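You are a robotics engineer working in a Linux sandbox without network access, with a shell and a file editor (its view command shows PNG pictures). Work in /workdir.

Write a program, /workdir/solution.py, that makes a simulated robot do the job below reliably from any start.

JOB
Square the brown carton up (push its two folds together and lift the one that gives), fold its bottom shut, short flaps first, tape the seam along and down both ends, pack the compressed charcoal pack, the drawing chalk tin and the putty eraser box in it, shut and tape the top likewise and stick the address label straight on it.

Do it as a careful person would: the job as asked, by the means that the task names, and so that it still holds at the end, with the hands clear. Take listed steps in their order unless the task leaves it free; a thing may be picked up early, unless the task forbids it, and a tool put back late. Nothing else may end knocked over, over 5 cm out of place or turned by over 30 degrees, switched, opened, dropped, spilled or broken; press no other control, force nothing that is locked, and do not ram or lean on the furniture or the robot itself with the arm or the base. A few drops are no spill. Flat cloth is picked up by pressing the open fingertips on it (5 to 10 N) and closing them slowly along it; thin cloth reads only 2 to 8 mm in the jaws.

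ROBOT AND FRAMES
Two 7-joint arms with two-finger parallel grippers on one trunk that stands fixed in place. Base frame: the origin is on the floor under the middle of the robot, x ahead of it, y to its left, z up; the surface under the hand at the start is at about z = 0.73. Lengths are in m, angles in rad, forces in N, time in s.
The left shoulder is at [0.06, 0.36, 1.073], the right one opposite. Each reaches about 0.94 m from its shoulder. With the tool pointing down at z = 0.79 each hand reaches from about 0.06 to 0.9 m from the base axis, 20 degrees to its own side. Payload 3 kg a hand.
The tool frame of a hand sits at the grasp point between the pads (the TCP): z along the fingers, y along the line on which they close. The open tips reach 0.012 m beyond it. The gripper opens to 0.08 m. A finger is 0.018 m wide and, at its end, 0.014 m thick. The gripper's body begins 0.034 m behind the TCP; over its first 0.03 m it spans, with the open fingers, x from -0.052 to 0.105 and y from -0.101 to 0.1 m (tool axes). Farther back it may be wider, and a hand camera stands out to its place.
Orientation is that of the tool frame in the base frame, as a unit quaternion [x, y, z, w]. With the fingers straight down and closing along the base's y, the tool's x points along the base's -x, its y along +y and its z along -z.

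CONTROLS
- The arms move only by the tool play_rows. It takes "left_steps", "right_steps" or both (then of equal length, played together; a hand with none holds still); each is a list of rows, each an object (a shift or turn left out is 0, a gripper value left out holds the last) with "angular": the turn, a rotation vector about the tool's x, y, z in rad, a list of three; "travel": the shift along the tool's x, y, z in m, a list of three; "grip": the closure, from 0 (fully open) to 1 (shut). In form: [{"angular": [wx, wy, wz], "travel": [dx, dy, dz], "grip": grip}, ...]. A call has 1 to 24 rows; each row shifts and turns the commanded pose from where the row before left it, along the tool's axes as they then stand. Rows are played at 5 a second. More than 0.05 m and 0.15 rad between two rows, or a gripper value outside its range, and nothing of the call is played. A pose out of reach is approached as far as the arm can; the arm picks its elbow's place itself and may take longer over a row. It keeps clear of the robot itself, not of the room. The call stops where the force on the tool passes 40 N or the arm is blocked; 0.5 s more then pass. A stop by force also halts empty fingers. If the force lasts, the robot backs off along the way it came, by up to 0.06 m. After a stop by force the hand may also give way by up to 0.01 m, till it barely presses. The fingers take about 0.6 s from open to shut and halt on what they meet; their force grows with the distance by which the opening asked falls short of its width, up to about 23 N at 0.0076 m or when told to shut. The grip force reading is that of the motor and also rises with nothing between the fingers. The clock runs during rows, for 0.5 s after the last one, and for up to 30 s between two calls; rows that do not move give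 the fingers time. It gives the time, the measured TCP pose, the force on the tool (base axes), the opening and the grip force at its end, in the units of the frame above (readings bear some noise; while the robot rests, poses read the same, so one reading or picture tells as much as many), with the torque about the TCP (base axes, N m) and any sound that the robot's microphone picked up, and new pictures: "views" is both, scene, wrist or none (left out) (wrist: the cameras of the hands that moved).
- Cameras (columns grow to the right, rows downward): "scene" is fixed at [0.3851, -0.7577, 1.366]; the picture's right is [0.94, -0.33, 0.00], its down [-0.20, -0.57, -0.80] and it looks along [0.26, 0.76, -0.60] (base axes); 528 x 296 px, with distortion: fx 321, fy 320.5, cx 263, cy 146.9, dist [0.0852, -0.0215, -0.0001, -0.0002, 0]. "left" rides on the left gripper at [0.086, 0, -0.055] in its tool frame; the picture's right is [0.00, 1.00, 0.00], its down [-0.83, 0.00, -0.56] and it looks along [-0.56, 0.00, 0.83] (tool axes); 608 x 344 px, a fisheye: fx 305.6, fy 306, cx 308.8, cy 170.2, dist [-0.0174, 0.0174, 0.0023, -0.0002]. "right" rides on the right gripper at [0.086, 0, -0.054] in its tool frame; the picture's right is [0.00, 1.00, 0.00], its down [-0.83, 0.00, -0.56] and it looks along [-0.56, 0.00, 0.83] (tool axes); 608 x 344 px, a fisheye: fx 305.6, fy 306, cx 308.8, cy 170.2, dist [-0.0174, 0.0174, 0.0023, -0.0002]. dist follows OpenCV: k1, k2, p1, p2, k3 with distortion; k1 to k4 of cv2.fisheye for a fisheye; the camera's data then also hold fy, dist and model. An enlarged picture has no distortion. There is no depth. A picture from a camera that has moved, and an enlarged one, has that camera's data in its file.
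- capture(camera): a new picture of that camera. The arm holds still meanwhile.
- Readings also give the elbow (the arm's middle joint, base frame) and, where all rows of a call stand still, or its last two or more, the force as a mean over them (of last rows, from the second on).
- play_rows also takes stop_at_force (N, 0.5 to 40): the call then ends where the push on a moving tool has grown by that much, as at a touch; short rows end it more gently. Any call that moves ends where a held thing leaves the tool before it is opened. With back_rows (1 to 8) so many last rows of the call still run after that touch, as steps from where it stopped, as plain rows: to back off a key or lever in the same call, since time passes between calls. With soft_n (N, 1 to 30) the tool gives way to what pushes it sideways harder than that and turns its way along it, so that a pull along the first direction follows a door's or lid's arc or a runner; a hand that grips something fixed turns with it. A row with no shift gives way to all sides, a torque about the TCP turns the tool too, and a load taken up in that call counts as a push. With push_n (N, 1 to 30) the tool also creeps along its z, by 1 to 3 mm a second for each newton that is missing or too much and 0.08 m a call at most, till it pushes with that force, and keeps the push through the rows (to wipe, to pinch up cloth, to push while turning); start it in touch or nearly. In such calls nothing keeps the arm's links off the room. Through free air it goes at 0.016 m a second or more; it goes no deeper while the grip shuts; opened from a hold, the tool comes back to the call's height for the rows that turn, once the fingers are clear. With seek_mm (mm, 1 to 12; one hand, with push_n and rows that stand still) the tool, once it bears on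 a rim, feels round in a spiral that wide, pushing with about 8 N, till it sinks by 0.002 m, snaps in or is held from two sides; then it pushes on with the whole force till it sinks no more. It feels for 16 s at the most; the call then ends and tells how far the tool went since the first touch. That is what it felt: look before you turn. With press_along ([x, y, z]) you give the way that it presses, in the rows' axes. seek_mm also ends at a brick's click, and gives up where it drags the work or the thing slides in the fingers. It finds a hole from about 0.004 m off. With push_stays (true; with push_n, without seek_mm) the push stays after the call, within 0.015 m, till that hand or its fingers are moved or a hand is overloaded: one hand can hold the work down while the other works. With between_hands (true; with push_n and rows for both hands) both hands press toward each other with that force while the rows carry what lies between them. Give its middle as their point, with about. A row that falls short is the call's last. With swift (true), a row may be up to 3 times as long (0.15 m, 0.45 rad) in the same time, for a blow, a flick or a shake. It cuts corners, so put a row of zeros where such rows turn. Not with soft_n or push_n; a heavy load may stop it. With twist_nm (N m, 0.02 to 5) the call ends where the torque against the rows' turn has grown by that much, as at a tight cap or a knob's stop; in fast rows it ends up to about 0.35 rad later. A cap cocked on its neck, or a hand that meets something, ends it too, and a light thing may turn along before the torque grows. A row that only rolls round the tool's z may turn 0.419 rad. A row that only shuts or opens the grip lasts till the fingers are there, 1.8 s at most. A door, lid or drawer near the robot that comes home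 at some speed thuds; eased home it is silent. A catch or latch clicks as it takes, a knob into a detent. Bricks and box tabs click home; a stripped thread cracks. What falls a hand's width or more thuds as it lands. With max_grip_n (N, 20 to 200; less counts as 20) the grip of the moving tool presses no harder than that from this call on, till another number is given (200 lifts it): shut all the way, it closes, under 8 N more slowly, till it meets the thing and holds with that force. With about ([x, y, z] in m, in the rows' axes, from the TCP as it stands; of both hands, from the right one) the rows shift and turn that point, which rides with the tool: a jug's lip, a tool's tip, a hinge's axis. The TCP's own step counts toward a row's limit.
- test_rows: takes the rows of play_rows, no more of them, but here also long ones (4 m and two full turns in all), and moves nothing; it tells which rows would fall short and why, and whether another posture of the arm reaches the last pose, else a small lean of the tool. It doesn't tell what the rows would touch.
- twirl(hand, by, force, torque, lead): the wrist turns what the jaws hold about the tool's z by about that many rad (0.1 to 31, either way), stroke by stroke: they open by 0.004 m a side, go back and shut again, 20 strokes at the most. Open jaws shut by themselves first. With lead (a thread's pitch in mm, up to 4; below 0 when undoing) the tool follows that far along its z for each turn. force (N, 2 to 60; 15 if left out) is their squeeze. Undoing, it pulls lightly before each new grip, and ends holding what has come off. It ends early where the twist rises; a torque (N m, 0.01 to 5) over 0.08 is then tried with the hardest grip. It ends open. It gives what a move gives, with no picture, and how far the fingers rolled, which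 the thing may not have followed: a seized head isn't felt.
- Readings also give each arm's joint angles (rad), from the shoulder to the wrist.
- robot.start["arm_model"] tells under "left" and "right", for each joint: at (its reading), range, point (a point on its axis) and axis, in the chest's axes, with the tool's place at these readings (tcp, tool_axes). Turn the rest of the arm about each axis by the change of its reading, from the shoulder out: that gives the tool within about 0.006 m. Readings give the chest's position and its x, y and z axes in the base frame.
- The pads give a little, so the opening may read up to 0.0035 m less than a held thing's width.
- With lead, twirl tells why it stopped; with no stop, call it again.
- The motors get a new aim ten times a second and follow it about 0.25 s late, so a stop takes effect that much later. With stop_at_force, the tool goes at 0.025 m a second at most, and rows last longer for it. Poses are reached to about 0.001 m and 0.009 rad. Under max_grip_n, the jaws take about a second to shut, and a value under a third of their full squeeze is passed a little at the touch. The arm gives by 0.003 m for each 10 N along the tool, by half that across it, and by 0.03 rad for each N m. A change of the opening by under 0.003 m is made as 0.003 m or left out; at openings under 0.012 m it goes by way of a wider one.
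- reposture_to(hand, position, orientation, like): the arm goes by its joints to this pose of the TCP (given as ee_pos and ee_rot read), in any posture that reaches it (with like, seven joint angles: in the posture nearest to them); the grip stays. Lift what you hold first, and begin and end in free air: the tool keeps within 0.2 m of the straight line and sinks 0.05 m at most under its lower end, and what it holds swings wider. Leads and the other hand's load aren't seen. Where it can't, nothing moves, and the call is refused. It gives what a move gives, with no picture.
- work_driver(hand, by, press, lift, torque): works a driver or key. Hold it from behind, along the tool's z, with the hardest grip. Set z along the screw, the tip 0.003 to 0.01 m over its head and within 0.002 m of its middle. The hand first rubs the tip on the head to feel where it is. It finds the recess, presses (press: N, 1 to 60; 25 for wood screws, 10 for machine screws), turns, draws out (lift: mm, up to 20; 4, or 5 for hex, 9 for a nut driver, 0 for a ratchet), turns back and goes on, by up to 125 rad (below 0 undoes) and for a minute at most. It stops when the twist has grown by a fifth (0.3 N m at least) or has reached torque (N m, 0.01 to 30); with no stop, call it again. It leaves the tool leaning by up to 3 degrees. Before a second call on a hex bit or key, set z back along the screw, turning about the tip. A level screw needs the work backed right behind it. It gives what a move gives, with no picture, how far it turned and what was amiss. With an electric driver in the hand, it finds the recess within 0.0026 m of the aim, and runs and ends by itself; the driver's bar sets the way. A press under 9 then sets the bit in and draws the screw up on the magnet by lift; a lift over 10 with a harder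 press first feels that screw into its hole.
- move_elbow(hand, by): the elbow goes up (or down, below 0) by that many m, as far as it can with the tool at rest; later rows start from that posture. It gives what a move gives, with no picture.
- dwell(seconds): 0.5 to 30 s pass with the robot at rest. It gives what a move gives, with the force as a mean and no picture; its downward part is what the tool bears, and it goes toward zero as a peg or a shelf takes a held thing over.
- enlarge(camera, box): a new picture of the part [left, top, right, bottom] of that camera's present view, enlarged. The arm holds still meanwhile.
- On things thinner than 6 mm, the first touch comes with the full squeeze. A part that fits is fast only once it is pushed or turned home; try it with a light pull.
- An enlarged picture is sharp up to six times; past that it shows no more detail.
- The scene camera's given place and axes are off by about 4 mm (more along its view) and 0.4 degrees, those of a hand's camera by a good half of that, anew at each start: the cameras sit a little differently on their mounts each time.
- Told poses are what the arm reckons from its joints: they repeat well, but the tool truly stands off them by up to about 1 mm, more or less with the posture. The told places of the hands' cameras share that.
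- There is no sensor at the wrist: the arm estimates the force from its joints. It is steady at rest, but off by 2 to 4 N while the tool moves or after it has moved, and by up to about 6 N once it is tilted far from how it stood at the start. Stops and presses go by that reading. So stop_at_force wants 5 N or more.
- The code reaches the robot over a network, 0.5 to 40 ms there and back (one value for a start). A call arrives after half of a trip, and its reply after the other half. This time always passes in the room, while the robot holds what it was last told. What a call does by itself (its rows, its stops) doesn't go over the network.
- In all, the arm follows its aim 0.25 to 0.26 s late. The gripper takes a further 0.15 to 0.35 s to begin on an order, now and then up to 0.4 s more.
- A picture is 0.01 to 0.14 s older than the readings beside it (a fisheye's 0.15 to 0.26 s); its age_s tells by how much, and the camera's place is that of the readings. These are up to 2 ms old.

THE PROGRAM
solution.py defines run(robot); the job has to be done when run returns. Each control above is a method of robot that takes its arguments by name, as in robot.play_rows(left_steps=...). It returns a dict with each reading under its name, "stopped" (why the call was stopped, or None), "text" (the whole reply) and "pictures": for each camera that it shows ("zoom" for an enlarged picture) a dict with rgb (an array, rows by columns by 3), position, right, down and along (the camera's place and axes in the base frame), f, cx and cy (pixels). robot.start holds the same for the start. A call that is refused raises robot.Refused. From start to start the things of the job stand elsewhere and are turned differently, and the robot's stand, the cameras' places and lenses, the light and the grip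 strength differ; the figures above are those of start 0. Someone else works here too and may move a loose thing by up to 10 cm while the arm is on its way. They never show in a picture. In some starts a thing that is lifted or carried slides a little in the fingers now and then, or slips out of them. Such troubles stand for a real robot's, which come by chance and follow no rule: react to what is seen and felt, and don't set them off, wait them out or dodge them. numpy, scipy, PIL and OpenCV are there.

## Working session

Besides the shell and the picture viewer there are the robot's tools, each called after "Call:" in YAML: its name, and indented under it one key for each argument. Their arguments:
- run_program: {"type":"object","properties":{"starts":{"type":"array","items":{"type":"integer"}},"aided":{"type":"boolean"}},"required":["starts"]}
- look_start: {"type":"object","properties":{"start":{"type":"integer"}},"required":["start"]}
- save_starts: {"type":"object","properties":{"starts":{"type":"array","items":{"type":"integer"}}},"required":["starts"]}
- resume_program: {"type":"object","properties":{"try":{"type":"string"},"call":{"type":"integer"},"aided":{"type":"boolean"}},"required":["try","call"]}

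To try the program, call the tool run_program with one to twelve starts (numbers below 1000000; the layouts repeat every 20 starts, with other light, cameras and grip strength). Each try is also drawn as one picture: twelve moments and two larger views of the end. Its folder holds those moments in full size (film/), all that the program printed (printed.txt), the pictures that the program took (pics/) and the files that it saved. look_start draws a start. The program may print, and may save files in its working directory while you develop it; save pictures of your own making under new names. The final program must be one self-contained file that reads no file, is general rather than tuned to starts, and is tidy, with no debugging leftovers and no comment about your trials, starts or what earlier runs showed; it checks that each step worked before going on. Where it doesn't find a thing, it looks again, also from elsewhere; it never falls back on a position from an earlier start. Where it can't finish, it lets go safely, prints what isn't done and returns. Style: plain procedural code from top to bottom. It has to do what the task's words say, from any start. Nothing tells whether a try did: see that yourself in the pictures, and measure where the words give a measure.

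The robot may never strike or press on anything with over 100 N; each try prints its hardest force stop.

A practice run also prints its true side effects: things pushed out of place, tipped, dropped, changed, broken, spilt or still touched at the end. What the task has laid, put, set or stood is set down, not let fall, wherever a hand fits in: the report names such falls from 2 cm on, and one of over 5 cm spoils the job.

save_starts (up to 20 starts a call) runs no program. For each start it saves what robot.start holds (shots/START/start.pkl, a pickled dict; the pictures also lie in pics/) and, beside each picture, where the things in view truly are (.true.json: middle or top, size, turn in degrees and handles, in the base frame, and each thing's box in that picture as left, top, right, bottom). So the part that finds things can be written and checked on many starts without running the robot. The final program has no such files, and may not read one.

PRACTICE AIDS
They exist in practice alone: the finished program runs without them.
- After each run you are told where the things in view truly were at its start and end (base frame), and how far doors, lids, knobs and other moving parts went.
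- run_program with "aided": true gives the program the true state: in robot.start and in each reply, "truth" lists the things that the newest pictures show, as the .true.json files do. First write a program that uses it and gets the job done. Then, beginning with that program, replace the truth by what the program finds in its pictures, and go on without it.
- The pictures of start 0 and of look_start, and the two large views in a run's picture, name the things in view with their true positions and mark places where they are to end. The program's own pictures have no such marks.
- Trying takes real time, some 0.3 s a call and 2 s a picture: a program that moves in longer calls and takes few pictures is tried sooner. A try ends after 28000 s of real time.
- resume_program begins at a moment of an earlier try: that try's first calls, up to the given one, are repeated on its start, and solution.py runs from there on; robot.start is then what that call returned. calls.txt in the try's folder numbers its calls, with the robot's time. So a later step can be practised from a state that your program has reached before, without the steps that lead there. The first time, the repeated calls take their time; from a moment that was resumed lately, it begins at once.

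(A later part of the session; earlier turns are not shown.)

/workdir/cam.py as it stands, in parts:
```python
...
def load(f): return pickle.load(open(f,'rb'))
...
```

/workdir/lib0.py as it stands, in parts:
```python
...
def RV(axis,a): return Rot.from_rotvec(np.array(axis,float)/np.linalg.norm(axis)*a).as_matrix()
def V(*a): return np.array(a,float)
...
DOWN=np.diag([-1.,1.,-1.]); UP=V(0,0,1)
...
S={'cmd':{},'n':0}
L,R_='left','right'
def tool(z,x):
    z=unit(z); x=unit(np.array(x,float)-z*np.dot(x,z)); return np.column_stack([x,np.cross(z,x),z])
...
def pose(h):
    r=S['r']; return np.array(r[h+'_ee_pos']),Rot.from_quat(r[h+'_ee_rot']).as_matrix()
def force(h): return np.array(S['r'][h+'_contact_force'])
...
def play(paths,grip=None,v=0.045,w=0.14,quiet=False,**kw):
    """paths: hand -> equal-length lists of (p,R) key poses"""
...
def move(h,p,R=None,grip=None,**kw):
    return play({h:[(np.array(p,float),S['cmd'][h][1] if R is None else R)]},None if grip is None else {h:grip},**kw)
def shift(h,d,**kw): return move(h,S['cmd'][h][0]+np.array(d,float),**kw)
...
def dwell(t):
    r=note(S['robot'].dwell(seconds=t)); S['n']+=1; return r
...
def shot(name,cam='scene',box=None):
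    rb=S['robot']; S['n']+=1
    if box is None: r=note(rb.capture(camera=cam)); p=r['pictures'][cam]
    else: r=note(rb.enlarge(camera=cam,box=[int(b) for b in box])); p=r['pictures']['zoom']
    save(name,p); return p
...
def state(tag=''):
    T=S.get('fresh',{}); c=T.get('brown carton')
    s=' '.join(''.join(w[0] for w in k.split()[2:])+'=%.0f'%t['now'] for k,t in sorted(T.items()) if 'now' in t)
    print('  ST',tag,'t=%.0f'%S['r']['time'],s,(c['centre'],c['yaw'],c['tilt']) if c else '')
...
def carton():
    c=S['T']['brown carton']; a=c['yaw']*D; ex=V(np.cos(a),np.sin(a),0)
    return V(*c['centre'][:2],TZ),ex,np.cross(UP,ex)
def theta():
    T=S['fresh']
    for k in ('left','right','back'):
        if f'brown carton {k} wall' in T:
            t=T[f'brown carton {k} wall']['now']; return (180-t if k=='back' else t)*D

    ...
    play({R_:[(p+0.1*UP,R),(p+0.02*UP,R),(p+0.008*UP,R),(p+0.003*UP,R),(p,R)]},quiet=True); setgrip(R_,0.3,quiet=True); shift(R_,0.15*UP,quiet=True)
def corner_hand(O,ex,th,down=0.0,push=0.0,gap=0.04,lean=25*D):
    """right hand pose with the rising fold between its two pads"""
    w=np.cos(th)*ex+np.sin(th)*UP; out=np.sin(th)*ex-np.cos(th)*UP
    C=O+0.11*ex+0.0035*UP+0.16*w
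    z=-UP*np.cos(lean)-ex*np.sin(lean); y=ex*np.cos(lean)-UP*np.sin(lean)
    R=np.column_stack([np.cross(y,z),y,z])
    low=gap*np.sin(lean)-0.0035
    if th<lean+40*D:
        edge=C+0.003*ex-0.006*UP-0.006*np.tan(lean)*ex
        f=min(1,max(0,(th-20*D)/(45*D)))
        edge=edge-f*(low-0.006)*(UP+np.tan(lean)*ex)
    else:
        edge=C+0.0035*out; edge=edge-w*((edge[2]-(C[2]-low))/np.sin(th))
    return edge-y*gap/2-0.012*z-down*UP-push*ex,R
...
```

Call:
run_program:
  starts: [14]
  aided: true

```text
start 14: the program ran to its end; ended at 27 s after 16 calls; force stops 1, the hardest at 41 N; side effects: none; picture: runs/016_start14/film.png
truly, at the start (base frame, m): brown carton middle [0.643, -0.105, 0.732], turned -90.0 degrees; compressed charcoal pack middle [0.626, 0.267, 0.76], turned -90.0 degrees; brown carton inside top [0.603, -0.105, 0.813], turned -90.0 degrees; drawing chalk tin middle [0.536, 0.282, 0.759], turned -90.0 degrees; putty eraser box middle [0.546, 0.167, 0.765], turned 0.0 degrees; address label middle [0.76, 0.14, 0.805], turned -90.0 degrees; order board middle [0.581, 0.237, 0.746], turned -90.0 degrees; brown carton front bottom flap middle [0.557, -0.105, 0.732], turned to 0.0 degrees (shut 90.0, open 0.0); brown carton left bottom flap middle [0.561, -0.075, 0.738], turned to 0.0 degrees (shut 90.0, open 0.0); brown carton left wall middle [0.643, -0.075, 0.738], turned to 2.0 degrees (shut 90.0, open 0.0); brown carton back bottom flap middle [0.557, -0.265, 0.741], turned to 0.0 degrees (shut 90.0, open 0.0); brown carton back wall middle [0.643, -0.265, 0.741], turned to 178.0 degrees (shut 90.0, open 0.0); brown carton right bottom flap middle [0.561, -0.295, 0.735], turned to -0.0 degrees (shut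 90.0, open 0.0); brown carton right wall middle [0.643, -0.295, 0.735], turned to 2.0 degrees (shut 90.0, open 0.0); brown carton left top flap middle [0.725, -0.075, 0.738], turned to 0.0 degrees (shut 90.0, open 0.0); brown carton front top flap middle [0.729, -0.105, 0.732], turned to 0.0 degrees (shut 90.0, open 0.0)
truly, at the end (base frame, m): brown carton middle [0.645, -0.083, 0.732], turned -90.0 degrees; compressed charcoal pack middle [0.626, 0.267, 0.76], turned -90.0 degrees; brown carton inside top [0.605, -0.083, 0.814], turned -90.0 degrees; drawing chalk tin middle [0.536, 0.282, 0.759], turned -90.0 degrees; putty eraser box middle [0.546, 0.167, 0.765], turned 0.0 degrees; address label middle [0.76, 0.14, 0.805], turned -90.0 degrees; brown carton left wall middle [0.645, -0.053, 0.738], turned to 2.0 degrees (shut 90.0, open 0.0); brown carton left top flap middle [0.727, -0.053, 0.738], turned to 0.2 degrees (shut 90.0, open 0.0); brown carton left bottom flap middle [0.562, -0.053, 0.738], turned to 0.2 degrees (shut 90.0, open 0.0); brown carton front top flap middle [0.731, -0.083, 0.732], turned to 0.1 degrees (shut 90.0, open 0.0); brown carton right wall middle [0.646, -0.273, 0.735], turned to 2.0 degrees (shut 90.0, open 0.0); brown carton front bottom flap middle [0.559, -0.083, 0.732], turned to -0.0 degrees (shut 90.0, open 0.0); brown carton back wall middle [0.645, -0.243, 0.741], turned to 178.0 degrees (shut 90.0, open 0.0); brown carton right bottom flap middle [0.563, -0.273, 0.735], turned to -0.1 degrees (shut 90.0, open 0.0); label feeder middle [0.786, 0.14, 0.767], turned -90.0 degrees; brown carton back top flap middle [0.732, -0.243, 0.741], turned to 0.4 degrees (shut 90.0, open 0.0)
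truly, parts that move: brown carton front bottom flap turns from 90 (shut) to 0 (open) degrees: 0 at the start, 0 to 0 on the way, -0 at the end; brown carton left bottom flap turns from 90 (shut) to 0 (open) degrees: 0 at the start, 0 to 0.2 on the way, 0.2 at the end; brown carton left wall turns from 90 (shut) to 0 (open) degrees: 2 at the start, 2 to 2.1 on the way, 2 at the end; brown carton back bottom flap turns from 90 (shut) to 0 (open) degrees: 0 at the start, 0 to 0 on the way, 0 at the end; brown carton back wall turns from 90 (shut) to 0 (open) degrees: 178 at the start, 177.9 to 178 on the way, 178 at the end; brown carton right bottom flap turns from 90 (shut) to 0 (open) degrees: -0 at the start, -0.1 to -0 on the way, -0.1 at the end; brown carton right wall turns from 90 (shut) to 0 (open) degrees: 2 at the start, 2 to 2.1 on the way, 2 at the end; brown carton left top flap turns from 90 (shut) to 0 (open) degrees: 0 at the start, 0 to 0.2 on the way, 0.2 at the end
#9 l [0.6432 0.0267 0.744 ] err [ 0.2 -0.3  0.5] 0.004 F [1.2, 0.0, 1.2] op 0.048
#9 r [ 0.6427 -0.3742  0.7565] err [-0.3 -0.2 -0.2] 0.001 F [-1.3, 2.9, 1.9] op 0.04
#10 l [0.6436 0.0139 0.7431] err [ 0.6  1.9 -0.4] 0.005 F [0.6, 5.1, 1.6] op 0.048
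#10 r [ 0.6426 -0.3607  0.7563] err [-0.4 -2.7 -0.4] 0.005 F [-1.9, -3.9, 1.7] op 0.0408
#11 r [ 0.6429 -0.3607  0.774 ] err [-0.1 -2.7 -0.7] 0.005 F [-1.8, -3.5, 0.9] op 0.0408
  ST  t=22 bbf=0 btf=0 bw=178 ftf=0 lbf=0 ltf=0 lw=2 rbf=-0 rtf=-0 rw=2 ([0.643, -0.105, 0.737], -90.0, 3)
#12 l [0.6455 0.0128 0.7427] err [ 2.5 10.8 -0.8] 0.014 F [-0.3, 20.6, 5.7] op 0.048
#12 r [ 0.6439 -0.36    0.7749] err [  0.9 -12.    0.2] 0.019 F [0.1, -19.1, 1.9] op 0.0424
  ST  t=22 bbf=0 btf=0 bw=178 ftf=0 lbf=0 ltf=0 lw=2 rbf=-0 rtf=-0 rw=2 ([0.643, -0.105, 0.737], -90.0, 3)
#13 r [ 0.6437 -0.3467  0.8263] err [ 0.7 -7.8  1.1] 0.014 F [-1.1, -11.7, 3.7] op 0.0416
#13 l [0.6444 0.0204 0.7424] err [ 1.4  5.4 -1.1] 0.009 F [0.7, 11.2, 2.2] op 0.048
  ST  t=24 bbf=0 btf=0 bw=178 ftf=0 lbf=0 ltf=0 lw=2 rbf=-0 rtf=-0 rw=2 ([0.643, -0.097, 0.752], -90.0, 11)
#14 r [ 0.6454 -0.3232  0.8705] err [  2.4 -20.5   6. ] 0.042 F [-1.6, -36.1, 10.6] op 0.0444
  ST  t=26 bbf=0 btf=0 bw=178 ftf=-0 lbf=0 ltf=0 lw=2 rbf=-0 rtf=-0 rw=2 ([0.644, -0.083, 0.765], -90.0, 17)
STOPPED stopped in row 3 (right hand): the force on the tool passed its limit at 41 N (the readings are from after the stop); the commanded pose is now the measured one
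    right [ 0.6455 -0.3098  0.8796] aim [ 0.643  -0.2054  0.8994] F [-1.5, 1.9, 4.6] M [-0.34, -0.36, 0.11] [-0.717, 0.527, 0.747, 2.098, 0.077, 0.641, -3.231]
    left [0.6475 0.0383 0.7427] aim [0.643  0.0615 0.7435] F [-1.4, 1.1, 3.6] M [0.15, 0.04, 0.04] [0.29, 0.887, 0.236, 1.646, -0.333, 0.658, -0.855]
  ST halt t=27 btf=0 bw=178 fbf=-0 ftf=0 lbf=0 ltf=0 lw=2 rbf=-0 rw=2 ([0.645, -0.083, 0.732], -90.0, 0)
```

```bash
cd /workdir; diff runs/015_start14/solution.py runs/016_start14/solution.py; cat runs/016_start14/calls.txt; cat runs/016_start14/printed.txt | head -3
```

```text
59a60
>             for h in hands: print('   ',h,pose(h)[0],'aim',cur[h][0].round(4),'F',r[h+'_contact_force'],'M',r[h+'_moment'],r[h+'_joint angles'])
1 3.4 s play_rows
2 5.0 s play_rows
3 6.5 s play_rows
4 9.0 s play_rows
5 10.1 s play_rows
6 11.5 s play_rows
7 17.0 s play_rows
8 17.9 s play_rows
9 18.8 s play_rows
10 20.1 s play_rows
11 21.5 s play_rows
12 22.4 s play_rows
13 24.4 s play_rows
14 26.2 s play_rows
15 27.2 s play_rows
16 27.2 s capture
#9 l [0.6432 0.0267 0.744 ] err [ 0.2 -0.3  0.5] 0.004 F [1.2, 0.0, 1.2] op 0.048
#9 r [ 0.6427 -0.3742  0.7565] err [-0.3 -0.2 -0.2] 0.001 F [-1.3, 2.9, 1.9] op 0.04
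#10 l [0.6436 0.0139 0.7431] err [ 0.6  1.9 -0.4] 0.005 F [0.6, 5.1, 1.6] op 0.048
```

```bash
cd /workdir; ls runs/016_start14/film; python3 - <<'E'
import cv2
a=cv2.imread('runs/015_start14/film.png')[620:]; b=cv2.imread('runs/016_start14/film.png')[620:]
import numpy as np
cv2.imwrite('v/a.png',np.vstack([a,b]))
E
```

```text
00_0s.png
01_0s.png
02_7s.png
03_7s.png
04_17s.png
05_17s.png
06_22s.png
07_22s.png
08_27s.png
09_27s.png
10_27s.png
11_27s.png
```

View /workdir/v/a.png

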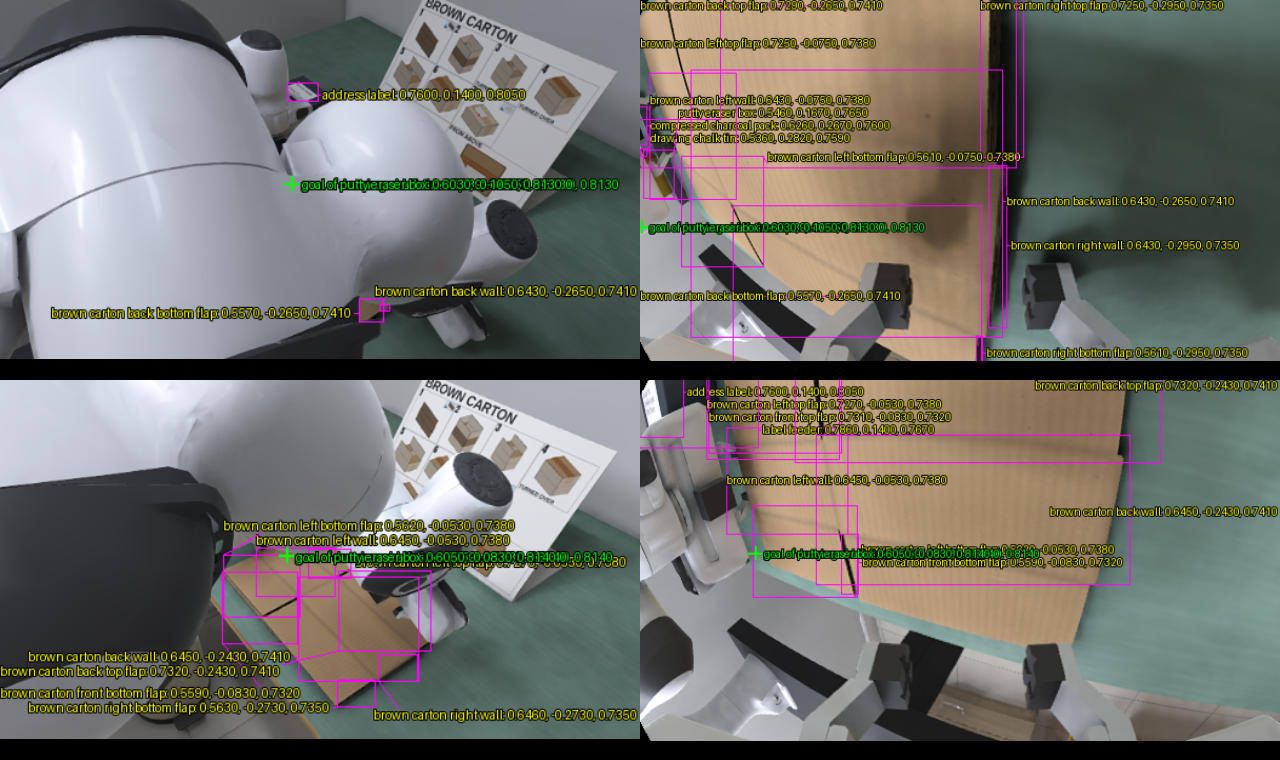

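```bash
cd /workdir; python3 - <<'E'
s=open('e1.py').read()
s=s[:s.index('def corner_hand')]
open('lib0.py','a').write(s)
E
cat > e1.py <<'E'
def job():
    O,ex,ez=carton()
    A=O-0.11*ex; B=O+0.11*ex; C=O+0.27*ex
    RL=tool(-UP,-ex); RR=tool(-UP,ex)
    pl=A-0.02*ex+0.0135*UP; pr=C+0.02*ex+0.0135*UP
    play({L:[(pl+0.15*UP,RL),(pl+0.02*UP,RL)],R_:[(pr+0.15*UP,RR),(pr+0.02*UP,RR)]},{L:0.4,R_:0.4},quiet=True)
    play({L:[(pl,RL)],R_:[(pr,RR)]},v=0.01,quiet=True)
    play({L:[(pl+0.014*ex,RL)],R_:[(pr-0.014*ex,RR)]},v=0.005)
    shift(R_,0.018*UP,v=0.005,quiet=True)
    tot=0
    for k in range(8):
        d=0.004 if k==0 else 0.0015; tot+=d
        play({h:[(S['cmd'][h][0]+s*d*ex,S['cmd'][h][1])] for h,s in ((L,1),(R_,-1))},v=0.005,quiet=True)
        print(tot,force(L)@ex,force(R_)@ex,pose(L)[0][1]-pose(R_)[0][1],theta()/D)
        if theta()>4*D: break
    def arc(t,sq): return B+0.16*(np.cos(t*D)*ex+np.sin(t*D)*UP)+(0.009-sq)*ex+0.006*UP
    play({R_:[(arc(12,0.012),RR),(arc(20,0.005),RR),(arc(30,0.0),RR)],L:[(pl+0.022*ex,RL),(pl+0.016*ex,RL),(pl+0.011*ex,RL)]},v=0.01,quiet=True); state()
    play({R_:[(arc(t,0.0),RR) for t in (40,50)]},v=0.02,quiet=True)
    def lp(t): return (A+min(-0.009,0.058/np.tan(t*D)-0.055)*ex+0.0135*UP,RL)
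    ts=(55,60,70,80,88)
    play({R_:[(arc(t,0.0),RR) for t in ts],L:[lp(t) for t in ts]},v=0.02); state()
    move(R_,B+0.011*ex+(0.164-0.034-0.003)*UP,v=0.01); state()
    shift(L,-0.02*ex,quiet=True); shift(L,0.25*UP-0.05*ex,quiet=True); state()
    def top(t,pen):
        t=t*D; Cc=B+0.16*(np.cos(t)*ex+np.sin(t)*UP)
        return Cc+(0.011+0.046*max(0,-np.cos(t))*0.6)*ex+(0.004-0.034-pen)*UP,RR
    for t,pen in ((95,0.003),(100,0.003),(105,0.002),(110,0.0),(120,0),(130,0)):
        move(R_,*top(t,pen),v=0.005); state(str(t))
    for t in (120,110,100,90):
        move(R_,*top(t,-0.003),v=0.005); state(str(t))
    for k in range(3):
        shift(R_,0.02*ex+0.002*UP,v=0.005); state()
    shift(R_,0.06*UP+0.03*ex,v=0.005); state(); dwell(10); state(); shot('s'); state()
E
cat lib0.py e1.py > solution.py
```

```text
Traceback (most recent call last):
  File "<stdin>", line 2, in <module>
ValueError: substring not found
```

Call:
run_program:
  starts: [14]
  aided: true

```text
start 14: the program ran to its end; ended at 26 s after 21 calls; force stops 1, the hardest at 41 N; side effects: parcel right is still touched; parcel back is still touched; picture: runs/017_start14/film.png
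truly, at the start (base frame, m): brown carton middle [0.643, -0.105, 0.732], turned -90.0 degrees; compressed charcoal pack middle [0.626, 0.267, 0.76], turned -90.0 degrees; brown carton inside top [0.603, -0.105, 0.813], turned -90.0 degrees; drawing chalk tin middle [0.536, 0.282, 0.759], turned -90.0 degrees; putty eraser box middle [0.546, 0.167, 0.765], turned 0.0 degrees; address label middle [0.76, 0.14, 0.805], turned -90.0 degrees; order board middle [0.581, 0.237, 0.746], turned -90.0 degrees; brown carton front bottom flap middle [0.557, -0.105, 0.732], turned to 0.0 degrees (shut 90.0, open 0.0); brown carton left bottom flap middle [0.561, -0.075, 0.738], turned to 0.0 degrees (shut 90.0, open 0.0); brown carton left wall middle [0.643, -0.075, 0.738], turned to 2.0 degrees (shut 90.0, open 0.0); brown carton back bottom flap middle [0.557, -0.265, 0.741], turned to 0.0 degrees (shut 90.0, open 0.0); brown carton back wall middle [0.643, -0.265, 0.741], turned to 178.0 degrees (shut 90.0, open 0.0); brown carton right bottom flap middle [0.561, -0.295, 0.735], turned to -0.0 degrees (shut 90.0, open 0.0); brown carton right wall middle [0.643, -0.295, 0.735], turned to 2.0 degrees (shut 90.0, open 0.0); brown carton left top flap middle [0.725, -0.075, 0.738], turned to 0.0 degrees (shut 90.0, open 0.0); brown carton front top flap middle [0.729, -0.105, 0.732], turned to 0.0 degrees (shut 90.0, open 0.0)
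truly, at the end (base frame, m): brown carton middle [0.642, -0.018, 0.732], turned -90.0 degrees; compressed charcoal pack middle [0.626, 0.267, 0.76], turned -90.0 degrees; brown carton inside top [0.602, -0.018, 0.813], turned -90.0 degrees; drawing chalk tin middle [0.536, 0.282, 0.759], turned -90.0 degrees; putty eraser box middle [0.546, 0.167, 0.765], turned 0.0 degrees; address label middle [0.758, 0.154, 0.805], turned -96.0 degrees; brown carton right wall middle [0.642, -0.137, 0.813], turned to 85.2 degrees (shut 90.0, open 0.0); brown carton right top flap middle [0.724, -0.137, 0.813], turned to 0.1 degrees (shut 90.0, open 0.0); brown carton right bottom flap middle [0.559, -0.137, 0.813], turned to -0.0 degrees (shut 90.0, open 0.0); brown carton back wall middle [0.642, -0.032, 0.895], turned to 94.8 degrees (shut 90.0, open 0.0); brown carton back top flap middle [0.728, -0.032, 0.895], turned to 0.0 degrees (shut 90.0, open 0.0); brown carton back bottom flap middle [0.555, -0.032, 0.895], turned to 0.0 degrees (shut 90.0, open 0.0); brown carton left wall middle [0.642, 0.087, 0.814], turned to 85.2 degrees (shut 90.0, open 0.0); brown carton left top flap middle [0.724, 0.085, 0.813], turned to 1.8 degrees (shut 90.0, open 0.0); brown carton left bottom flap middle [0.559, 0.087, 0.814], turned to 0.0 degrees (shut 90.0, open 0.0); brown carton front top flap middle [0.728, -0.018, 0.732], turned to 0.3 degrees (shut 90.0, open 0.0)
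truly, parts that move: brown carton front bottom flap turns from 90 (shut) to 0 (open) degrees: 0 at the start, 0 to 0.2 on the way, 0.2 at the end; brown carton left bottom flap turns from 90 (shut) to 0 (open) degrees: 0 at the start, 0 to 0 on the way, 0 at the end; brown carton left wall turns from 90 (shut) to 0 (open) degrees: 2 at the start, 2 to 97.2 on the way, 85.2 at the end; brown carton back bottom flap turns from 90 (shut) to 0 (open) degrees: 0 at the start, 0 to 0 on the way, 0 at the end; brown carton back wall turns from 90 (shut) to 0 (open) degrees: 178 at the start, 82.8 to 178 on the way, 94.8 at the end; brown carton right bottom flap turns from 90 (shut) to 0 (open) degrees: -0 at the start, -0 to -0 on the way, -0 at the end; brown carton right wall turns from 90 (shut) to 0 (open) degrees: 2 at the start, 2 to 97.2 on the way, 85.2 at the end; brown carton left top flap turns from 90 (shut) to 0 (open) degrees: 0 at the start, 0 to 1.8 on the way, 1.8 at the end
#3 l [0.6436 0.0134 0.743 ] err [ 0.6  2.4 -0.5] 0.007 F [0.1, 4.9, 0.6] op 0.048
#3 r [ 0.643  -0.3835  0.7436] err [ 0.  -2.5  0.1] 0.003 F [-0.2, -4.2, -0.3] op 0.048
0.004 -12.1 11.3 0.3964 2.0
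0.0055 -14.4 13.1 0.3963 2.0
0.006999999999999999 -18.1 17.0 0.39599999999999996 2.0
0.008499999999999999 -21.1 19.0 0.3961 2.0
0.009999999999999998 -22.9 21.7 0.39540000000000003 8.0
  ST  t=13 bbf=0 bw=152 ftf=0 lbf=0 ltf=0 lw=28 rbf=-0 rtf=-0 rw=28 ([0.643, -0.103, 0.732], -90.0, 0)
#12 r [ 0.6428 -0.23    0.8963] err [-0.2 -0.4  0.4] 0.002 F [-0.8, -1.5, 0.3] op 0.048
#12 l [0.6438 0.0584 0.7452] err [0.8 0.4 1.7] 0.01 F [2.9, 0.2, 3.8] op 0.048
  ST  t=16 bbf=0 btf=0 bw=91 lbf=0 ltf=0 lw=89 rbf=-0 rtf=-0 rw=89 ([0.643, -0.106, 0.732], -90.0, 0)
#13 r [ 0.6432 -0.2264  0.8621] err [ 0.2 -0.4  5.1] 0.006 F [-1.4, -4.6, 11.3] op 0.048
  ST  t=17 bbf=0 btf=0 bw=87 lbf=0 ltf=0 lw=93 rbf=-0 rtf=0 rw=93 ([0.642, -0.109, 0.732], -90.0, 0)
  ST  t=20 bbf=0 btf=0 bw=87 fbf=0 ftf=0 ltf=0 lw=93 rbf=-0 rtf=0 rw=93 ([0.641, -0.107, 0.732], -90.0, 0)
#16 r [ 0.6428 -0.2143  0.8576] err [-0.2  0.2  1.2] 0.002 F [1.9, 0.5, 2.5] op 0.048
  ST 95 t=21 bbf=0 btf=0 bw=83 fbf=0 ftf=0 ltf=0 lw=97 rbf=-0 rtf=0 rw=97 ([0.641, -0.106, 0.732], -90.0, 0)
#17 r [ 0.6423 -0.2026  0.8547] err [-0.7  0.4  0.1] 0.002 F [0.7, 0.6, 1.3] op 0.048
  ST 100 t=22 bbf=0 btf=0 bw=89 fbf=0 ftf=0 ltf=0 lw=91 rbf=-0 rtf=0 rw=91 ([0.641, -0.074, 0.732], -90.0, 0)
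#18 r [ 0.6431 -0.1916  0.8534] err [0.1 0.1 0.9] 0.004 F [-0.5, -1.4, 3.0] op 0.048
  ST 105 t=23 bbf=0 btf=0 bw=106 ftf=0 lbf=0 ltf=0 lw=74 rbf=-0 rtf=0 rw=74 ([0.641, -0.02, 0.732], -90.0, 0)
#19 r [ 0.6431 -0.1806  0.8543] err [0.1 0.1 3.9] 0.005 F [-2.4, -1.5, 9.3] op 0.048
  ST 110 t=24 bbf=0 btf=0 bw=102 ftf=0 lbf=0 ltf=1 lw=78 rbf=-0 rtf=0 rw=78 ([0.641, -0.019, 0.732], -90.0, 0)
STOPPED stopped in row 5 (right hand): the force on the tool passed its limit at 41 N (the readings are from after the stop); the commanded pose is now the measured one
    right [ 0.6447 -0.1583  0.8579] aim [ 0.643  -0.1598  0.8386] F [-0.7, 0.3, 6.3] M [-0.06, 0.11, 0.22] [0.201, 0.503, 0.129, 1.965, -0.054, 0.668, -1.218]
  ST halt t=26 bbf=0 btf=0 bw=95 ftf=0 lbf=0 ltf=2 lw=85 rbf=-0 rtf=0 rw=85 ([0.642, -0.018, 0.732], -90.0, 0)
```

```bash
cd /workdir; cat $(ls -d runs/* | tail -1)/printed.txt | cut -c1-150 | sed 's/ [a-z][bt]f=-\?0//g'
```

```text
#3 l [0.6436 0.0134 0.743 ] err [ 0.6  2.4 -0.5] 0.007 F [0.1, 4.9, 0.6] op 0.048
#3 r [ 0.643  -0.3835  0.7436] err [ 0.  -2.5  0.1] 0.003 F [-0.2, -4.2, -0.3] op 0.048
0.004 -12.1 11.3 0.3964 2.0
0.0055 -14.4 13.1 0.3963 2.0
0.006999999999999999 -18.1 17.0 0.39599999999999996 2.0
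0.008499999999999999 -21.1 19.0 0.3961 2.0
0.009999999999999998 -22.9 21.7 0.39540000000000003 8.0
  ST  t=13 bw=152 lw=28 rw=28 ([0.643, -0.103, 0.732], -90.0, 0)
#12 r [ 0.6428 -0.23    0.8963] err [-0.2 -0.4  0.4] 0.002 F [-0.8, -1.5, 0.3] op 0.048
#12 l [0.6438 0.0584 0.7452] err [0.8 0.4 1.7] 0.01 F [2.9, 0.2, 3.8] op 0.048
  ST  t=16 bw=91 lw=89 rw=89 ([0.643, -0.106, 0.732], -90.0, 0)
#13 r [ 0.6432 -0.2264  0.8621] err [ 0.2 -0.4  5.1] 0.006 F [-1.4, -4.6, 11.3] op 0.048
  ST  t=17 bw=87 lw=93 rw=93 ([0.642, -0.109, 0.732], -90.0, 0)
  ST  t=20 bw=87 lw=93 rw=93 ([0.641, -0.107, 0.732], -90.0, 0)
#16 r [ 0.6428 -0.2143  0.8576] err [-0.2  0.2  1.2] 0.002 F [1.9, 0.5, 2.5] op 0.048
  ST 95 t=21 bw=83 lw=97 rw=97 ([0.641, -0.106, 0.732], -90.0, 0)
#17 r [ 0.6423 -0.2026  0.8547] err [-0.7  0.4  0.1] 0.002 F [0.7, 0.6, 1.3] op 0.048
  ST 100 t=22 bw=89 lw=91 rw=91 ([0.641, -0.074, 0.732], -90.0, 0)
#18 r [ 0.6431 -0.1916  0.8534] err [0.1 0.1 0.9] 0.004 F [-0.5, -1.4, 3.0] op 0.048
  ST 105 t=23 bw=106 lw=74 rw=74 ([0.641, -0.02, 0.732], -90.0, 0)
#19 r [ 0.6431 -0.1806  0.8543] err [0.1 0.1 3.9] 0.005 F [-2.4, -1.5, 9.3] op 0.048
  ST 110 t=24 bw=102 ltf=1 lw=78 rw=78 ([0.641, -0.019, 0.732], -90.0, 0)
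STOPPED stopped in row 5 (right hand): the force on the tool passed its limit at 41 N (the readings are from after the stop); the commanded pose is no
    right [ 0.6447 -0.1583  0.8579] aim [ 0.643  -0.1598  0.8386] F [-0.7, 0.3, 6.3] M [-0.06, 0.11, 0.22] [0.201, 0.503, 0.129, 1.965, -0.054, 0.668,
  ST halt t=26 bw=95 ltf=2 lw=85 rw=85 ([0.642, -0.018, 0.732], -90.0, 0)
```

```bash
cd /workdir
python3 - <<'E'
import cam,numpy as np
st=cam.load('shots/14/start.pkl')
for h in ('left','right'):
    m=st['arm_model'][h]; print(h,m if not isinstance(m,dict) else {k:v for k,v in m.items()})
print([k for k in st])
E
```

```text
left {'at': [0.13771, 0.05253, 0.09791, 2.14082, -0.00541, 0.94876, 0.23859], 'range': [[-2.86234, 2.86234], [-1.72788, 1.72788], [-2.86234, 2.86234], [0.10472, 3.03687], [-2.86234, 2.86234], [-0.57596, 3.12414], [-3.64774, 2.07694]], 'point': [[0.06, 0.36, 0.0], [0.06, 0.36, 0.0], [0.0764, 0.3577, 0.3156], [0.1565, 0.3385, 0.3113], [0.5065, 0.2537, 0.1545], [0.5065, 0.2537, 0.1545], [0.592, 0.2328, 0.0475]], 'axis': [[0.0, 0.0, -1.0], [0.1373, 0.9905, 0.0], [-0.052, 0.0072, -0.9986], [0.2333, 0.9724, -0.0051], [-0.7895, 0.1925, 0.5828], [0.2364, 0.9717, -0.0007], [0.0003, 0.0007, 1.0]], 'slides': [False, False, False, False, False, False, False], 'tcp': [0.592, 0.2327, -0.0525], 'tool_axes': [[-1.0, 0.0001, 0.0003], [0.0001, 1.0, -0.0007], [-0.0003, -0.0007, -1.0]]}
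right {'at': [0.29339, 0.08622, 0.0836, 2.1129, -0.00873, 0.94283, 0.38223], 'range': [[-2.86234, 2.86234], [-1.72788, 1.72788], [-2.86234, 2.86234], [0.10472, 3.03687], [-2.86234, 2.86234], [-0.57596, 3.12414], [-3.64774, 2.07694]], 'point': [[0.06, -0.36, 0.0], [0.06, -0.36, 0.0], [0.086, -0.3521, 0.3148], [0.1625, -0.3218, 0.3077], [0.4961, -0.1887, 0.1489], [0.4961, -0.1887, 0.1489], [0.5777, -0.1559, 0.0419]], 'axis': [[0.0, 0.0, 1.0], [-0.2892, 0.9573, 0.0], [0.0824, 0.0249, 0.9963], [-0.3678, 0.9299, 0.0072], [0.7509, 0.3016, -0.5876], [-0.3726, 0.928, 0.0001], [-0.0001, 0.0001, -1.0]], 'slides': [False, False, False, False, False, False, False], 'tcp': [0.5777, -0.1558, -0.0581], 'tool_axes': [[-1.0, 0.0005, 0.0001], [0.0005, 1.0, 0.0001], [-0.0001, 0.0001, -1.0]]}
['stopped', 'text', 'time', 'left_ee_pos', 'left_ee_rot', 'left_contact_force', 'left_moment', 'left_opening', 'left_grasp_force', 'left_joint angles', 'left_elbow', 'right_ee_pos', 'right_ee_rot', 'right_contact_force', 'right_moment', 'right_opening', 'right_grasp_force', 'right_joint angles', 'right_elbow', 'chest position', 'chest axes', 'pictures', 'arm_model']
```

```bash
cd /workdir; cat > kin.py <<'E'
import numpy as np, cam
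from scipy.spatial.transform import Rotation as Rot
st=cam.load('/workdir/shots/14/start.pkl'); M=st['arm_model']; CH=np.array(st['chest position'])
def rot(a,t):
    K=np.array([[0,-a[2],a[1]],[a[2],0,-a[0]],[-a[1],a[0],0]]); return np.eye(3)+np.sin(t)*K+(1-np.cos(t))*K@K
def fk(h,q):
    m=M[h]; R=np.eye(3); t=np.zeros(3); P=[];A=[]
    for i in range(7):
        a=np.array(m['axis'][i]); a/=np.linalg.norm(a); p=np.array(m['point'][i])
        P.append(R@p+t+CH); A.append(R@a)
        Q=rot(a,q[i]-m['at'][i]); t=t+R@(p-Q@p); R=R@Q
    return R@np.array(m['tcp'])+t+CH, R@np.array(m['tool_axes']).T, np.array(P), np.array(A)
def ik(h,p,R,q,n=40):
    rg=np.array(M[h]['range']); mid=rg.mean(1); half=(rg[:,1]-rg[:,0])/2; q=np.array(q,float)
    for k in range(n):
        t,Q,P,A=fk(h,q); e=np.r_[p-t,0.3*Rot.from_matrix(R@Q.T).as_rotvec()]
        J=np.vstack([np.cross(A,t-P).T,0.3*A.T]); Ji=J.T@np.linalg.inv(J@J.T+1e-4*np.eye(6))
        u=(q-mid)/half; g=-0.3*u**5-0.02*(q-np.array(M[h]['at']))*np.array([0,0,1,0,0,0,0])
        d=Ji@e+((np.eye(7)-Ji@J)@g if k<n-6 else 0); d*=min(1,0.2/(np.abs(d).max()+1e-9))
        q=np.clip(q+d,rg[:,0],rg[:,1])
    t,Q,P,A=fk(h,q)
    return q,np.linalg.norm(p-t)+0.3*Rot.from_matrix(R@Q.T).magnitude(),np.minimum(q-rg[:,0],rg[:,1]-q).min()
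def follow(h,poses,q=None,show=True):
    q=np.array(M[h]['at']) if q is None else q; p0,R0,_,_=fk(h,q); worst=0; mm=9
    for p,R in poses:
        rv=Rot.from_matrix(R0.T@R).as_rotvec(); n=int(max(np.linalg.norm(p-p0)/0.08,np.linalg.norm(rv)/0.25))+1
        for i in range(1,n+1): q,e,m=ik(h,p0+(p-p0)*i/n,R0@Rot.from_rotvec(rv*i/n).as_matrix(),q,14 if i<n else 30)
        p0,R0=p,R; worst=max(worst,e); mm=min(mm,m)
        if show: P=fk(h,q)[2]; print(h[0],p.round(2),'err %.3f marg %.2f'%(e,m),q.round(2),'wrist',P[4].round(2),'elb',P[3].round(2))
    return q,worst,mm
E
cat > /tmp/t.py <<'E'
import sys; sys.path.insert(0,'/workdir')
from lib0 import *; from kin import *
ex=V(0,-1,0)
def squeeze(h,c,roll,cone=45*D,half=0.115,flip=1):
    s=1 if h==L else -1
    inw=s*ex; up=RV((0,1,0),roll)@UP
    z=inw*np.cos(cone)-up*np.sin(cone); R=tool(z,up*flip)
    return c-inw*half-0.012*z,R
for c in (V(0.58,-0.2,0.83),V(0.66,-0.2,0.83),V(0.55,-0.25,0.83)):
  for cone in (45,25):
    for h in (L,R_):
        q,e,m=follow(h,[squeeze(h,c+0.1*UP,0,cone*D)]+[squeeze(h,c,r*D,cone*D) for r in (-45,0,45)],show=False); print(c,cone,h,round(e,3),round(m,2),q.round(2))
for x in (0.5,0.6,0.7):
  for y in (-0.15,-0.2,-0.25,-0.3,-0.35):
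    print(x,y,[ (round(e,3),round(m,2)) for q,e,m in (follow(L,[(V(x,y,z),DOWN)],show=False) for z in (0.745,0.82,0.9,1.0))])
E
python3 /tmp/t.py
```

```text
[ 0.58 -0.2   0.83] 45 left 0.0 0.24 [ 0.63  0.91 -0.23  1.46  1.24  1.41  1.72]
[ 0.58 -0.2   0.83] 45 right 0.0 0.64 [ 0.06  0.77 -0.27  1.69  0.8   1.67  1.34]
[ 0.58 -0.2   0.83] 25 left 0.0 0.57 [0.28 0.85 0.2  1.68 1.37 1.15 1.51]
[ 0.58 -0.2   0.83] 25 right 0.0 0.8 [-0.14  0.77 -0.14  1.79  1.    1.67  1.28]
[ 0.66 -0.2   0.83] 45 left 0.0 0.18 [ 0.53  1.18 -0.25  0.97  1.23  1.55  1.89]
[ 0.66 -0.2   0.83] 45 right 0.0 0.62 [ 0.04  1.01 -0.31  1.26  0.88  1.83  1.46]
[ 0.66 -0.2   0.83] 25 left 0.0 0.41 [0.35 1.04 0.06 1.31 1.35 1.28 1.67]
[ 0.66 -0.2   0.83] 25 right 0.0 0.66 [-0.12  0.97 -0.17  1.43  1.06  1.77  1.42]
[ 0.55 -0.25  0.83] 45 left 0.0 0.14 [ 0.71  0.9  -0.21  1.48  1.29  1.34  1.75]
[ 0.55 -0.25  0.83] 45 right 0.0 0.58 [-0.03  0.72 -0.26  1.77  0.71  1.67  1.27]
[ 0.55 -0.25  0.83] 25 left 0.0 0.54 [0.32 0.85 0.27 1.69 1.41 1.05 1.51]
[ 0.55 -0.25  0.83] 25 right 0.0 0.76 [-0.21  0.74 -0.17  1.83  0.92  1.7   1.22]
0.5 -0.15 [(np.float64(0.0), np.float64(0.86)), (np.float64(0.0), np.float64(1.02)), (np.float64(0.0), np.float64(1.15)), (np.float64(0.0), np.float64(1.17))]
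0.5 -0.2 [(np.float64(0.0), np.float64(0.76)), (np.float64(0.0), np.float64(0.91)), (np.float64(0.0), np.float64(1.04)), (np.float64(0.0), np.float64(1.13))]
0.5 -0.25 [(np.float64(0.0), np.float64(0.62)), (np.float64(0.0), np.float64(0.77)), (np.float64(0.0), np.float64(0.89)), (np.float64(0.0), np.float64(0.99))]
0.5 -0.3 [(np.float64(0.0), np.float64(0.36)), (np.float64(0.0), np.float64(0.55)), (np.float64(0.0), np.float64(0.67)), (np.float64(0.0), np.float64(0.5))]
0.5 -0.35 [(np.float64(0.042), np.float64(0.25)), (np.float64(0.033), np.float64(0.43)), (np.float64(0.032), np.float64(0.49)), (np.float64(0.043), np.float64(0.35))]
0.6 -0.15 [(np.float64(0.0), np.float64(0.66)), (np.float64(0.0), np.float64(0.81)), (np.float64(0.0), np.float64(0.93)), (np.float64(0.0), np.float64(1.03))]
0.6 -0.2 [(np.float64(0.0), np.float64(0.49)), (np.float64(0.0), np.float64(0.65)), (np.float64(0.0), np.float64(0.77)), (np.float64(0.0), np.float64(0.79))]
0.6 -0.25 [(np.float64(0.02), np.float64(0.17)), (np.float64(0.01), np.float64(0.26)), (np.float64(0.01), np.float64(0.25)), (np.float64(0.025), np.float64(0.54))]
0.6 -0.3 [(np.float64(0.059), np.float64(0.3)), (np.float64(0.052), np.float64(0.21)), (np.float64(0.049), np.float64(0.31)), (np.float64(0.062), np.float64(0.38))]
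0.6 -0.35 [(np.float64(0.105), np.float64(0.24)), (np.float64(0.095), np.float64(0.43)), (np.float64(0.092), np.float64(0.49)), (np.float64(0.103), np.float64(0.34))]
0.7 -0.15 [(np.float64(0.026), np.float64(0.34)), (np.float64(0.014), np.float64(0.25)), (np.float64(0.014), np.float64(0.23)), (np.float64(0.027), np.float64(0.22))]
0.7 -0.2 [(np.float64(0.064), np.float64(0.14)), (np.float64(0.048), np.float64(0.27)), (np.float64(0.049), np.float64(0.37)), (np.float64(0.06), np.float64(0.35))]
0.7 -0.25 [(np.float64(0.092), np.float64(0.31)), (np.float64(0.086), np.float64(0.21)), (np.float64(0.085), np.float64(0.21)), (np.float64(0.093), np.float64(0.47))]
0.7 -0.3 [(np.float64(0.131), np.float64(0.27)), (np.float64(0.123), np.float64(0.21)), (np.float64(0.12), np.float64(0.31)), (np.float64(0.13), np.float64(0.45))]
0.7 -0.35 [(np.float64(0.172), np.float64(0.25)), (np.float64(0.16), np.float64(0.42)), (np.float64(0.162), np.float64(0.52)), (np.float64(0.168), np.float64(0.41))]
```

```bash
cd /workdir; python3 - <<'E'
s=open('lib0.py').read()
s=s[:s.index('def corner_hand')]
s+='''
def open_tube(O,ex,slide):
    A=O-0.11*ex; C=O+0.27*ex
    RL=tool(-UP,-ex); RR=tool(-UP,ex)
    pl=A-0.02*ex+0.0135*UP; pr=C+0.02*ex+0.0135*UP
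    play({L:[(pl+0.15*UP,RL),(pl+0.02*UP,RL)],R_:[(pr+0.15*UP,RR),(pr+0.02*UP,RR)]},{L:0.4,R_:0.4},quiet=True)
    play({L:[(pl,RL)],R_:[(pr,RR)]},v=0.01,quiet=True)
    play({L:[(pl+0.014*ex,RL)],R_:[(pr-0.014*ex,RR)]},v=0.005,quiet=True)
    shift(R_,0.018*UP,v=0.005,quiet=True)
    play({h:[(S['cmd'][h][0]+s*0.0105*ex,S['cmd'][h][1])] for h,s in ((L,1),(R_,-1))},v=0.005,quiet=True)
    def a(t): return A+slide*np.interp(t,(30,88),(0,1))*ex
    def rp(t,sq=0):
        drop=np.interp(t,(50,70,80,88),(-0.006,0.024,0.030,0.034))
        return a(t)+0.22*ex+0.16*(np.cos(t*D)*ex+np.sin(t*D)*UP)+(0.009+0.0025*np.sin(t*D)-sq)*ex-drop*UP,RR
    def lp(t,sq=0): return a(t)+(sq+min(-0.009,0.058/np.tan(t*D)-0.055))*ex+0.0135*UP,RL
    play({R_:[rp(12,0.012),rp(20,0.005),rp(30)],L:[lp(12,0.011),lp(20,0.005),lp(30)]},v=0.01,quiet=True); state()
    ts=(40,50,55,60,70,80,88)
    play({R_:[rp(t) for t in ts],L:[lp(t) for t in ts]},v=0.015); state()
    return a(88)
def overbend(A,ex,top):
    RL=tool(-UP,-ex)
    def tp(t,pen=0.004): return A+0.05*ex+0.16*(np.cos(t*D)*ex+np.sin(t*D)*UP)+(0.007+0.012-pen)*UP,RL
    p=S['cmd'][L][0]
    play({L:[(p-0.015*ex,RL),(p-0.015*ex+0.19*UP,RL),tp(90,-0.02)]},quiet=True)
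    play({L:[tp(90)]},v=0.008); state()
    p,R=S['cmd'][R_]
    play({R_:[(p+0.01*UP+0.02*ex,R),(p+0.06*UP+0.15*ex,R)]},quiet=True); state()
    for tt in top:
        for t in range(100,tt+1,10): play({L:[tp(t-5),tp(t)]},v=0.01); state()
        dwell(1)
        play({L:[tp(t,0.002) for t in range(tt-5,89,-5)]},v=0.01); state()
        move(L,*tp(90,-0.004),v=0.002); state()
        dwell(3); state()
        if tt!=top[-1]:
            th=theta()/D; A=carton()[0]-0.11*ex
            play({L:[tp(th,-0.01),tp(th)]+[tp(t) for t in np.linspace(th,90,5)]},v=0.008); state()
    shift(L,0.05*UP); state()
'''
open('lib0.py','w').write(s)
E
cat > e1.py <<'E'
def job():
    O,ex,ez=carton()
    A=open_tube(O,ex,0.09)
    overbend(A,ex,[130,140]); shot('s'); state()
E
cat lib0.py e1.py > solution.py
cat > pr.sh <<'E'
cat $(ls -d /workdir/runs/* | tail -1)/printed.txt | cut -c1-170 | sed 's/ [a-z][bt]f=-\?0//g'
E
```

```text
(no output)
```

Call:
run_program:
  starts: [14]
  aided: true

```text
start 14: the program ran to its end; ended at 12 s after 8 calls; force stops 1, the hardest at 49 N; side effects: parcel right is still touched; parcel left is still touched; picture: runs/018_start14/film.png
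truly, at the start (base frame, m): brown carton middle [0.643, -0.105, 0.732], turned -90.0 degrees; compressed charcoal pack middle [0.626, 0.267, 0.76], turned -90.0 degrees; brown carton inside top [0.603, -0.105, 0.813], turned -90.0 degrees; drawing chalk tin middle [0.536, 0.282, 0.759], turned -90.0 degrees; putty eraser box middle [0.546, 0.167, 0.765], turned 0.0 degrees; address label middle [0.76, 0.14, 0.805], turned -90.0 degrees; order board middle [0.581, 0.237, 0.746], turned -90.0 degrees; brown carton front bottom flap middle [0.557, -0.105, 0.732], turned to 0.0 degrees (shut 90.0, open 0.0); brown carton left bottom flap middle [0.561, -0.075, 0.738], turned to 0.0 degrees (shut 90.0, open 0.0); brown carton left wall middle [0.643, -0.075, 0.738], turned to 2.0 degrees (shut 90.0, open 0.0); brown carton back bottom flap middle [0.557, -0.265, 0.741], turned to 0.0 degrees (shut 90.0, open 0.0); brown carton back wall middle [0.643, -0.265, 0.741], turned to 178.0 degrees (shut 90.0, open 0.0); brown carton right bottom flap middle [0.561, -0.295, 0.735], turned to -0.0 degrees (shut 90.0, open 0.0); brown carton right wall middle [0.643, -0.295, 0.735], turned to 2.0 degrees (shut 90.0, open 0.0); brown carton left top flap middle [0.725, -0.075, 0.738], turned to 0.0 degrees (shut 90.0, open 0.0); brown carton front top flap middle [0.729, -0.105, 0.732], turned to 0.0 degrees (shut 90.0, open 0.0)
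truly, at the end (base frame, m): brown carton middle [0.645, -0.133, 0.732], turned -90.0 degrees; compressed charcoal pack middle [0.626, 0.267, 0.76], turned -90.0 degrees; brown carton inside top [0.605, -0.133, 0.814], turned -90.0 degrees; drawing chalk tin middle [0.536, 0.282, 0.759], turned -90.0 degrees; putty eraser box middle [0.546, 0.167, 0.765], turned 0.0 degrees; address label middle [0.76, 0.14, 0.805], turned -90.0 degrees; brown carton left wall middle [0.645, -0.071, 0.798], turned to 52.0 degrees (shut 90.0, open 0.0); brown carton right wall middle [0.644, -0.294, 0.797], turned to 52.0 degrees (shut 90.0, open 0.0); brown carton left top flap middle [0.727, -0.071, 0.798], turned to 0.0 degrees (shut 90.0, open 0.0); brown carton left bottom flap middle [0.562, -0.07, 0.798], turned to 0.0 degrees (shut 90.0, open 0.0); brown carton back wall middle [0.645, -0.231, 0.862], turned to 128.0 degrees (shut 90.0, open 0.0); brown carton right bottom flap middle [0.562, -0.293, 0.796], turned to -0.0 degrees (shut 90.0, open 0.0); brown carton right top flap middle [0.727, -0.294, 0.796], turned to -0.0 degrees (shut 90.0, open 0.0); brown carton front top flap middle [0.731, -0.133, 0.732], turned to 0.2 degrees (shut 90.0, open 0.0); brown carton back bottom flap middle [0.558, -0.231, 0.862], turned to 0.0 degrees (shut 90.0, open 0.0); brown carton back top flap middle [0.731, -0.231, 0.862], turned to 0.0 degrees (shut 90.0, open 0.0)
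truly, parts that move: brown carton front bottom flap turns from 90 (shut) to 0 (open) degrees: 0 at the start, 0 to 0 on the way, 0 at the end; brown carton left bottom flap turns from 90 (shut) to 0 (open) degrees: 0 at the start, 0 to 0 on the way, 0 at the end; brown carton left wall turns from 90 (shut) to 0 (open) degrees: 2 at the start, 2 to 52.1 on the way, 52 at the end; brown carton back bottom flap turns from 90 (shut) to 0 (open) degrees: 0 at the start, 0 to 0 on the way, 0 at the end; brown carton back wall turns from 90 (shut) to 0 (open) degrees: 178 at the start, 127.9 to 178 on the way, 128 at the end; brown carton right bottom flap turns from 90 (shut) to 0 (open) degrees: -0 at the start, -0 to -0 on the way, -0 at the end; brown carton right wall turns from 90 (shut) to 0 (open) degrees: 2 at the start, 2 to 52.1 on the way, 52 at the end; brown carton left top flap turns from 90 (shut) to 0 (open) degrees: 0 at the start, 0 to 0 on the way, 0 at the end
  ST  t=10 bbf=0 bw=154 ftf=0 lbf=0 ltf=0 lw=26 rbf=-0 rtf=-0 rw=26 ([0.643, -0.103, 0.734], -90.0, 1)
STOPPED stopped in row 9 (right hand): the force on the tool passed its limit at 49 N (the readings are from after the stop); the commanded pose is now the measured one
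    right [ 0.6442 -0.3527  0.8669] aim [ 0.643  -0.3221  0.8559] F [0.0, -3.0, 2.0] M [-0.23, 0.09, 0.24] [-0.061, 0.403, 0.075, 2.094, -0.066, 0.644, -1.504]
    left [ 0.6457 -0.0125  0.743 ] aim [ 0.643  -0.032   0.7435] F [0.4, 4.0, 3.3] M [-0.28, 0.05, -0.1] [0.328, 0.942, 0.269, 1.553, -0.311, 0.668, -0.838]
  ST halt t=12 bbf=0 btf=0 bw=128 fbf=0 ftf=0 lbf=0 ltf=0 lw=52 rbf=-0 ([0.645, -0.133, 0.732], -90.0, 0)
```

```bash
cd /workdir; python3 - <<'E'
s=open('lib0.py').read()
s=s.replace("drop=np.interp(t,(50,70,80,88),(-0.006,0.024,0.030,0.034))","drop=-0.006")
s=s.replace("""v=0.015); state()
    return a(88)""","""v=0.015); state()
    move(R_,a(88)+0.233*ex+(0.167-0.034-0.005)*UP,v=0.01); state()
    return a(88)""")
open('lib0.py','w').write(s)
E
cat lib0.py e1.py > solution.py
```

```text
(no output)
```

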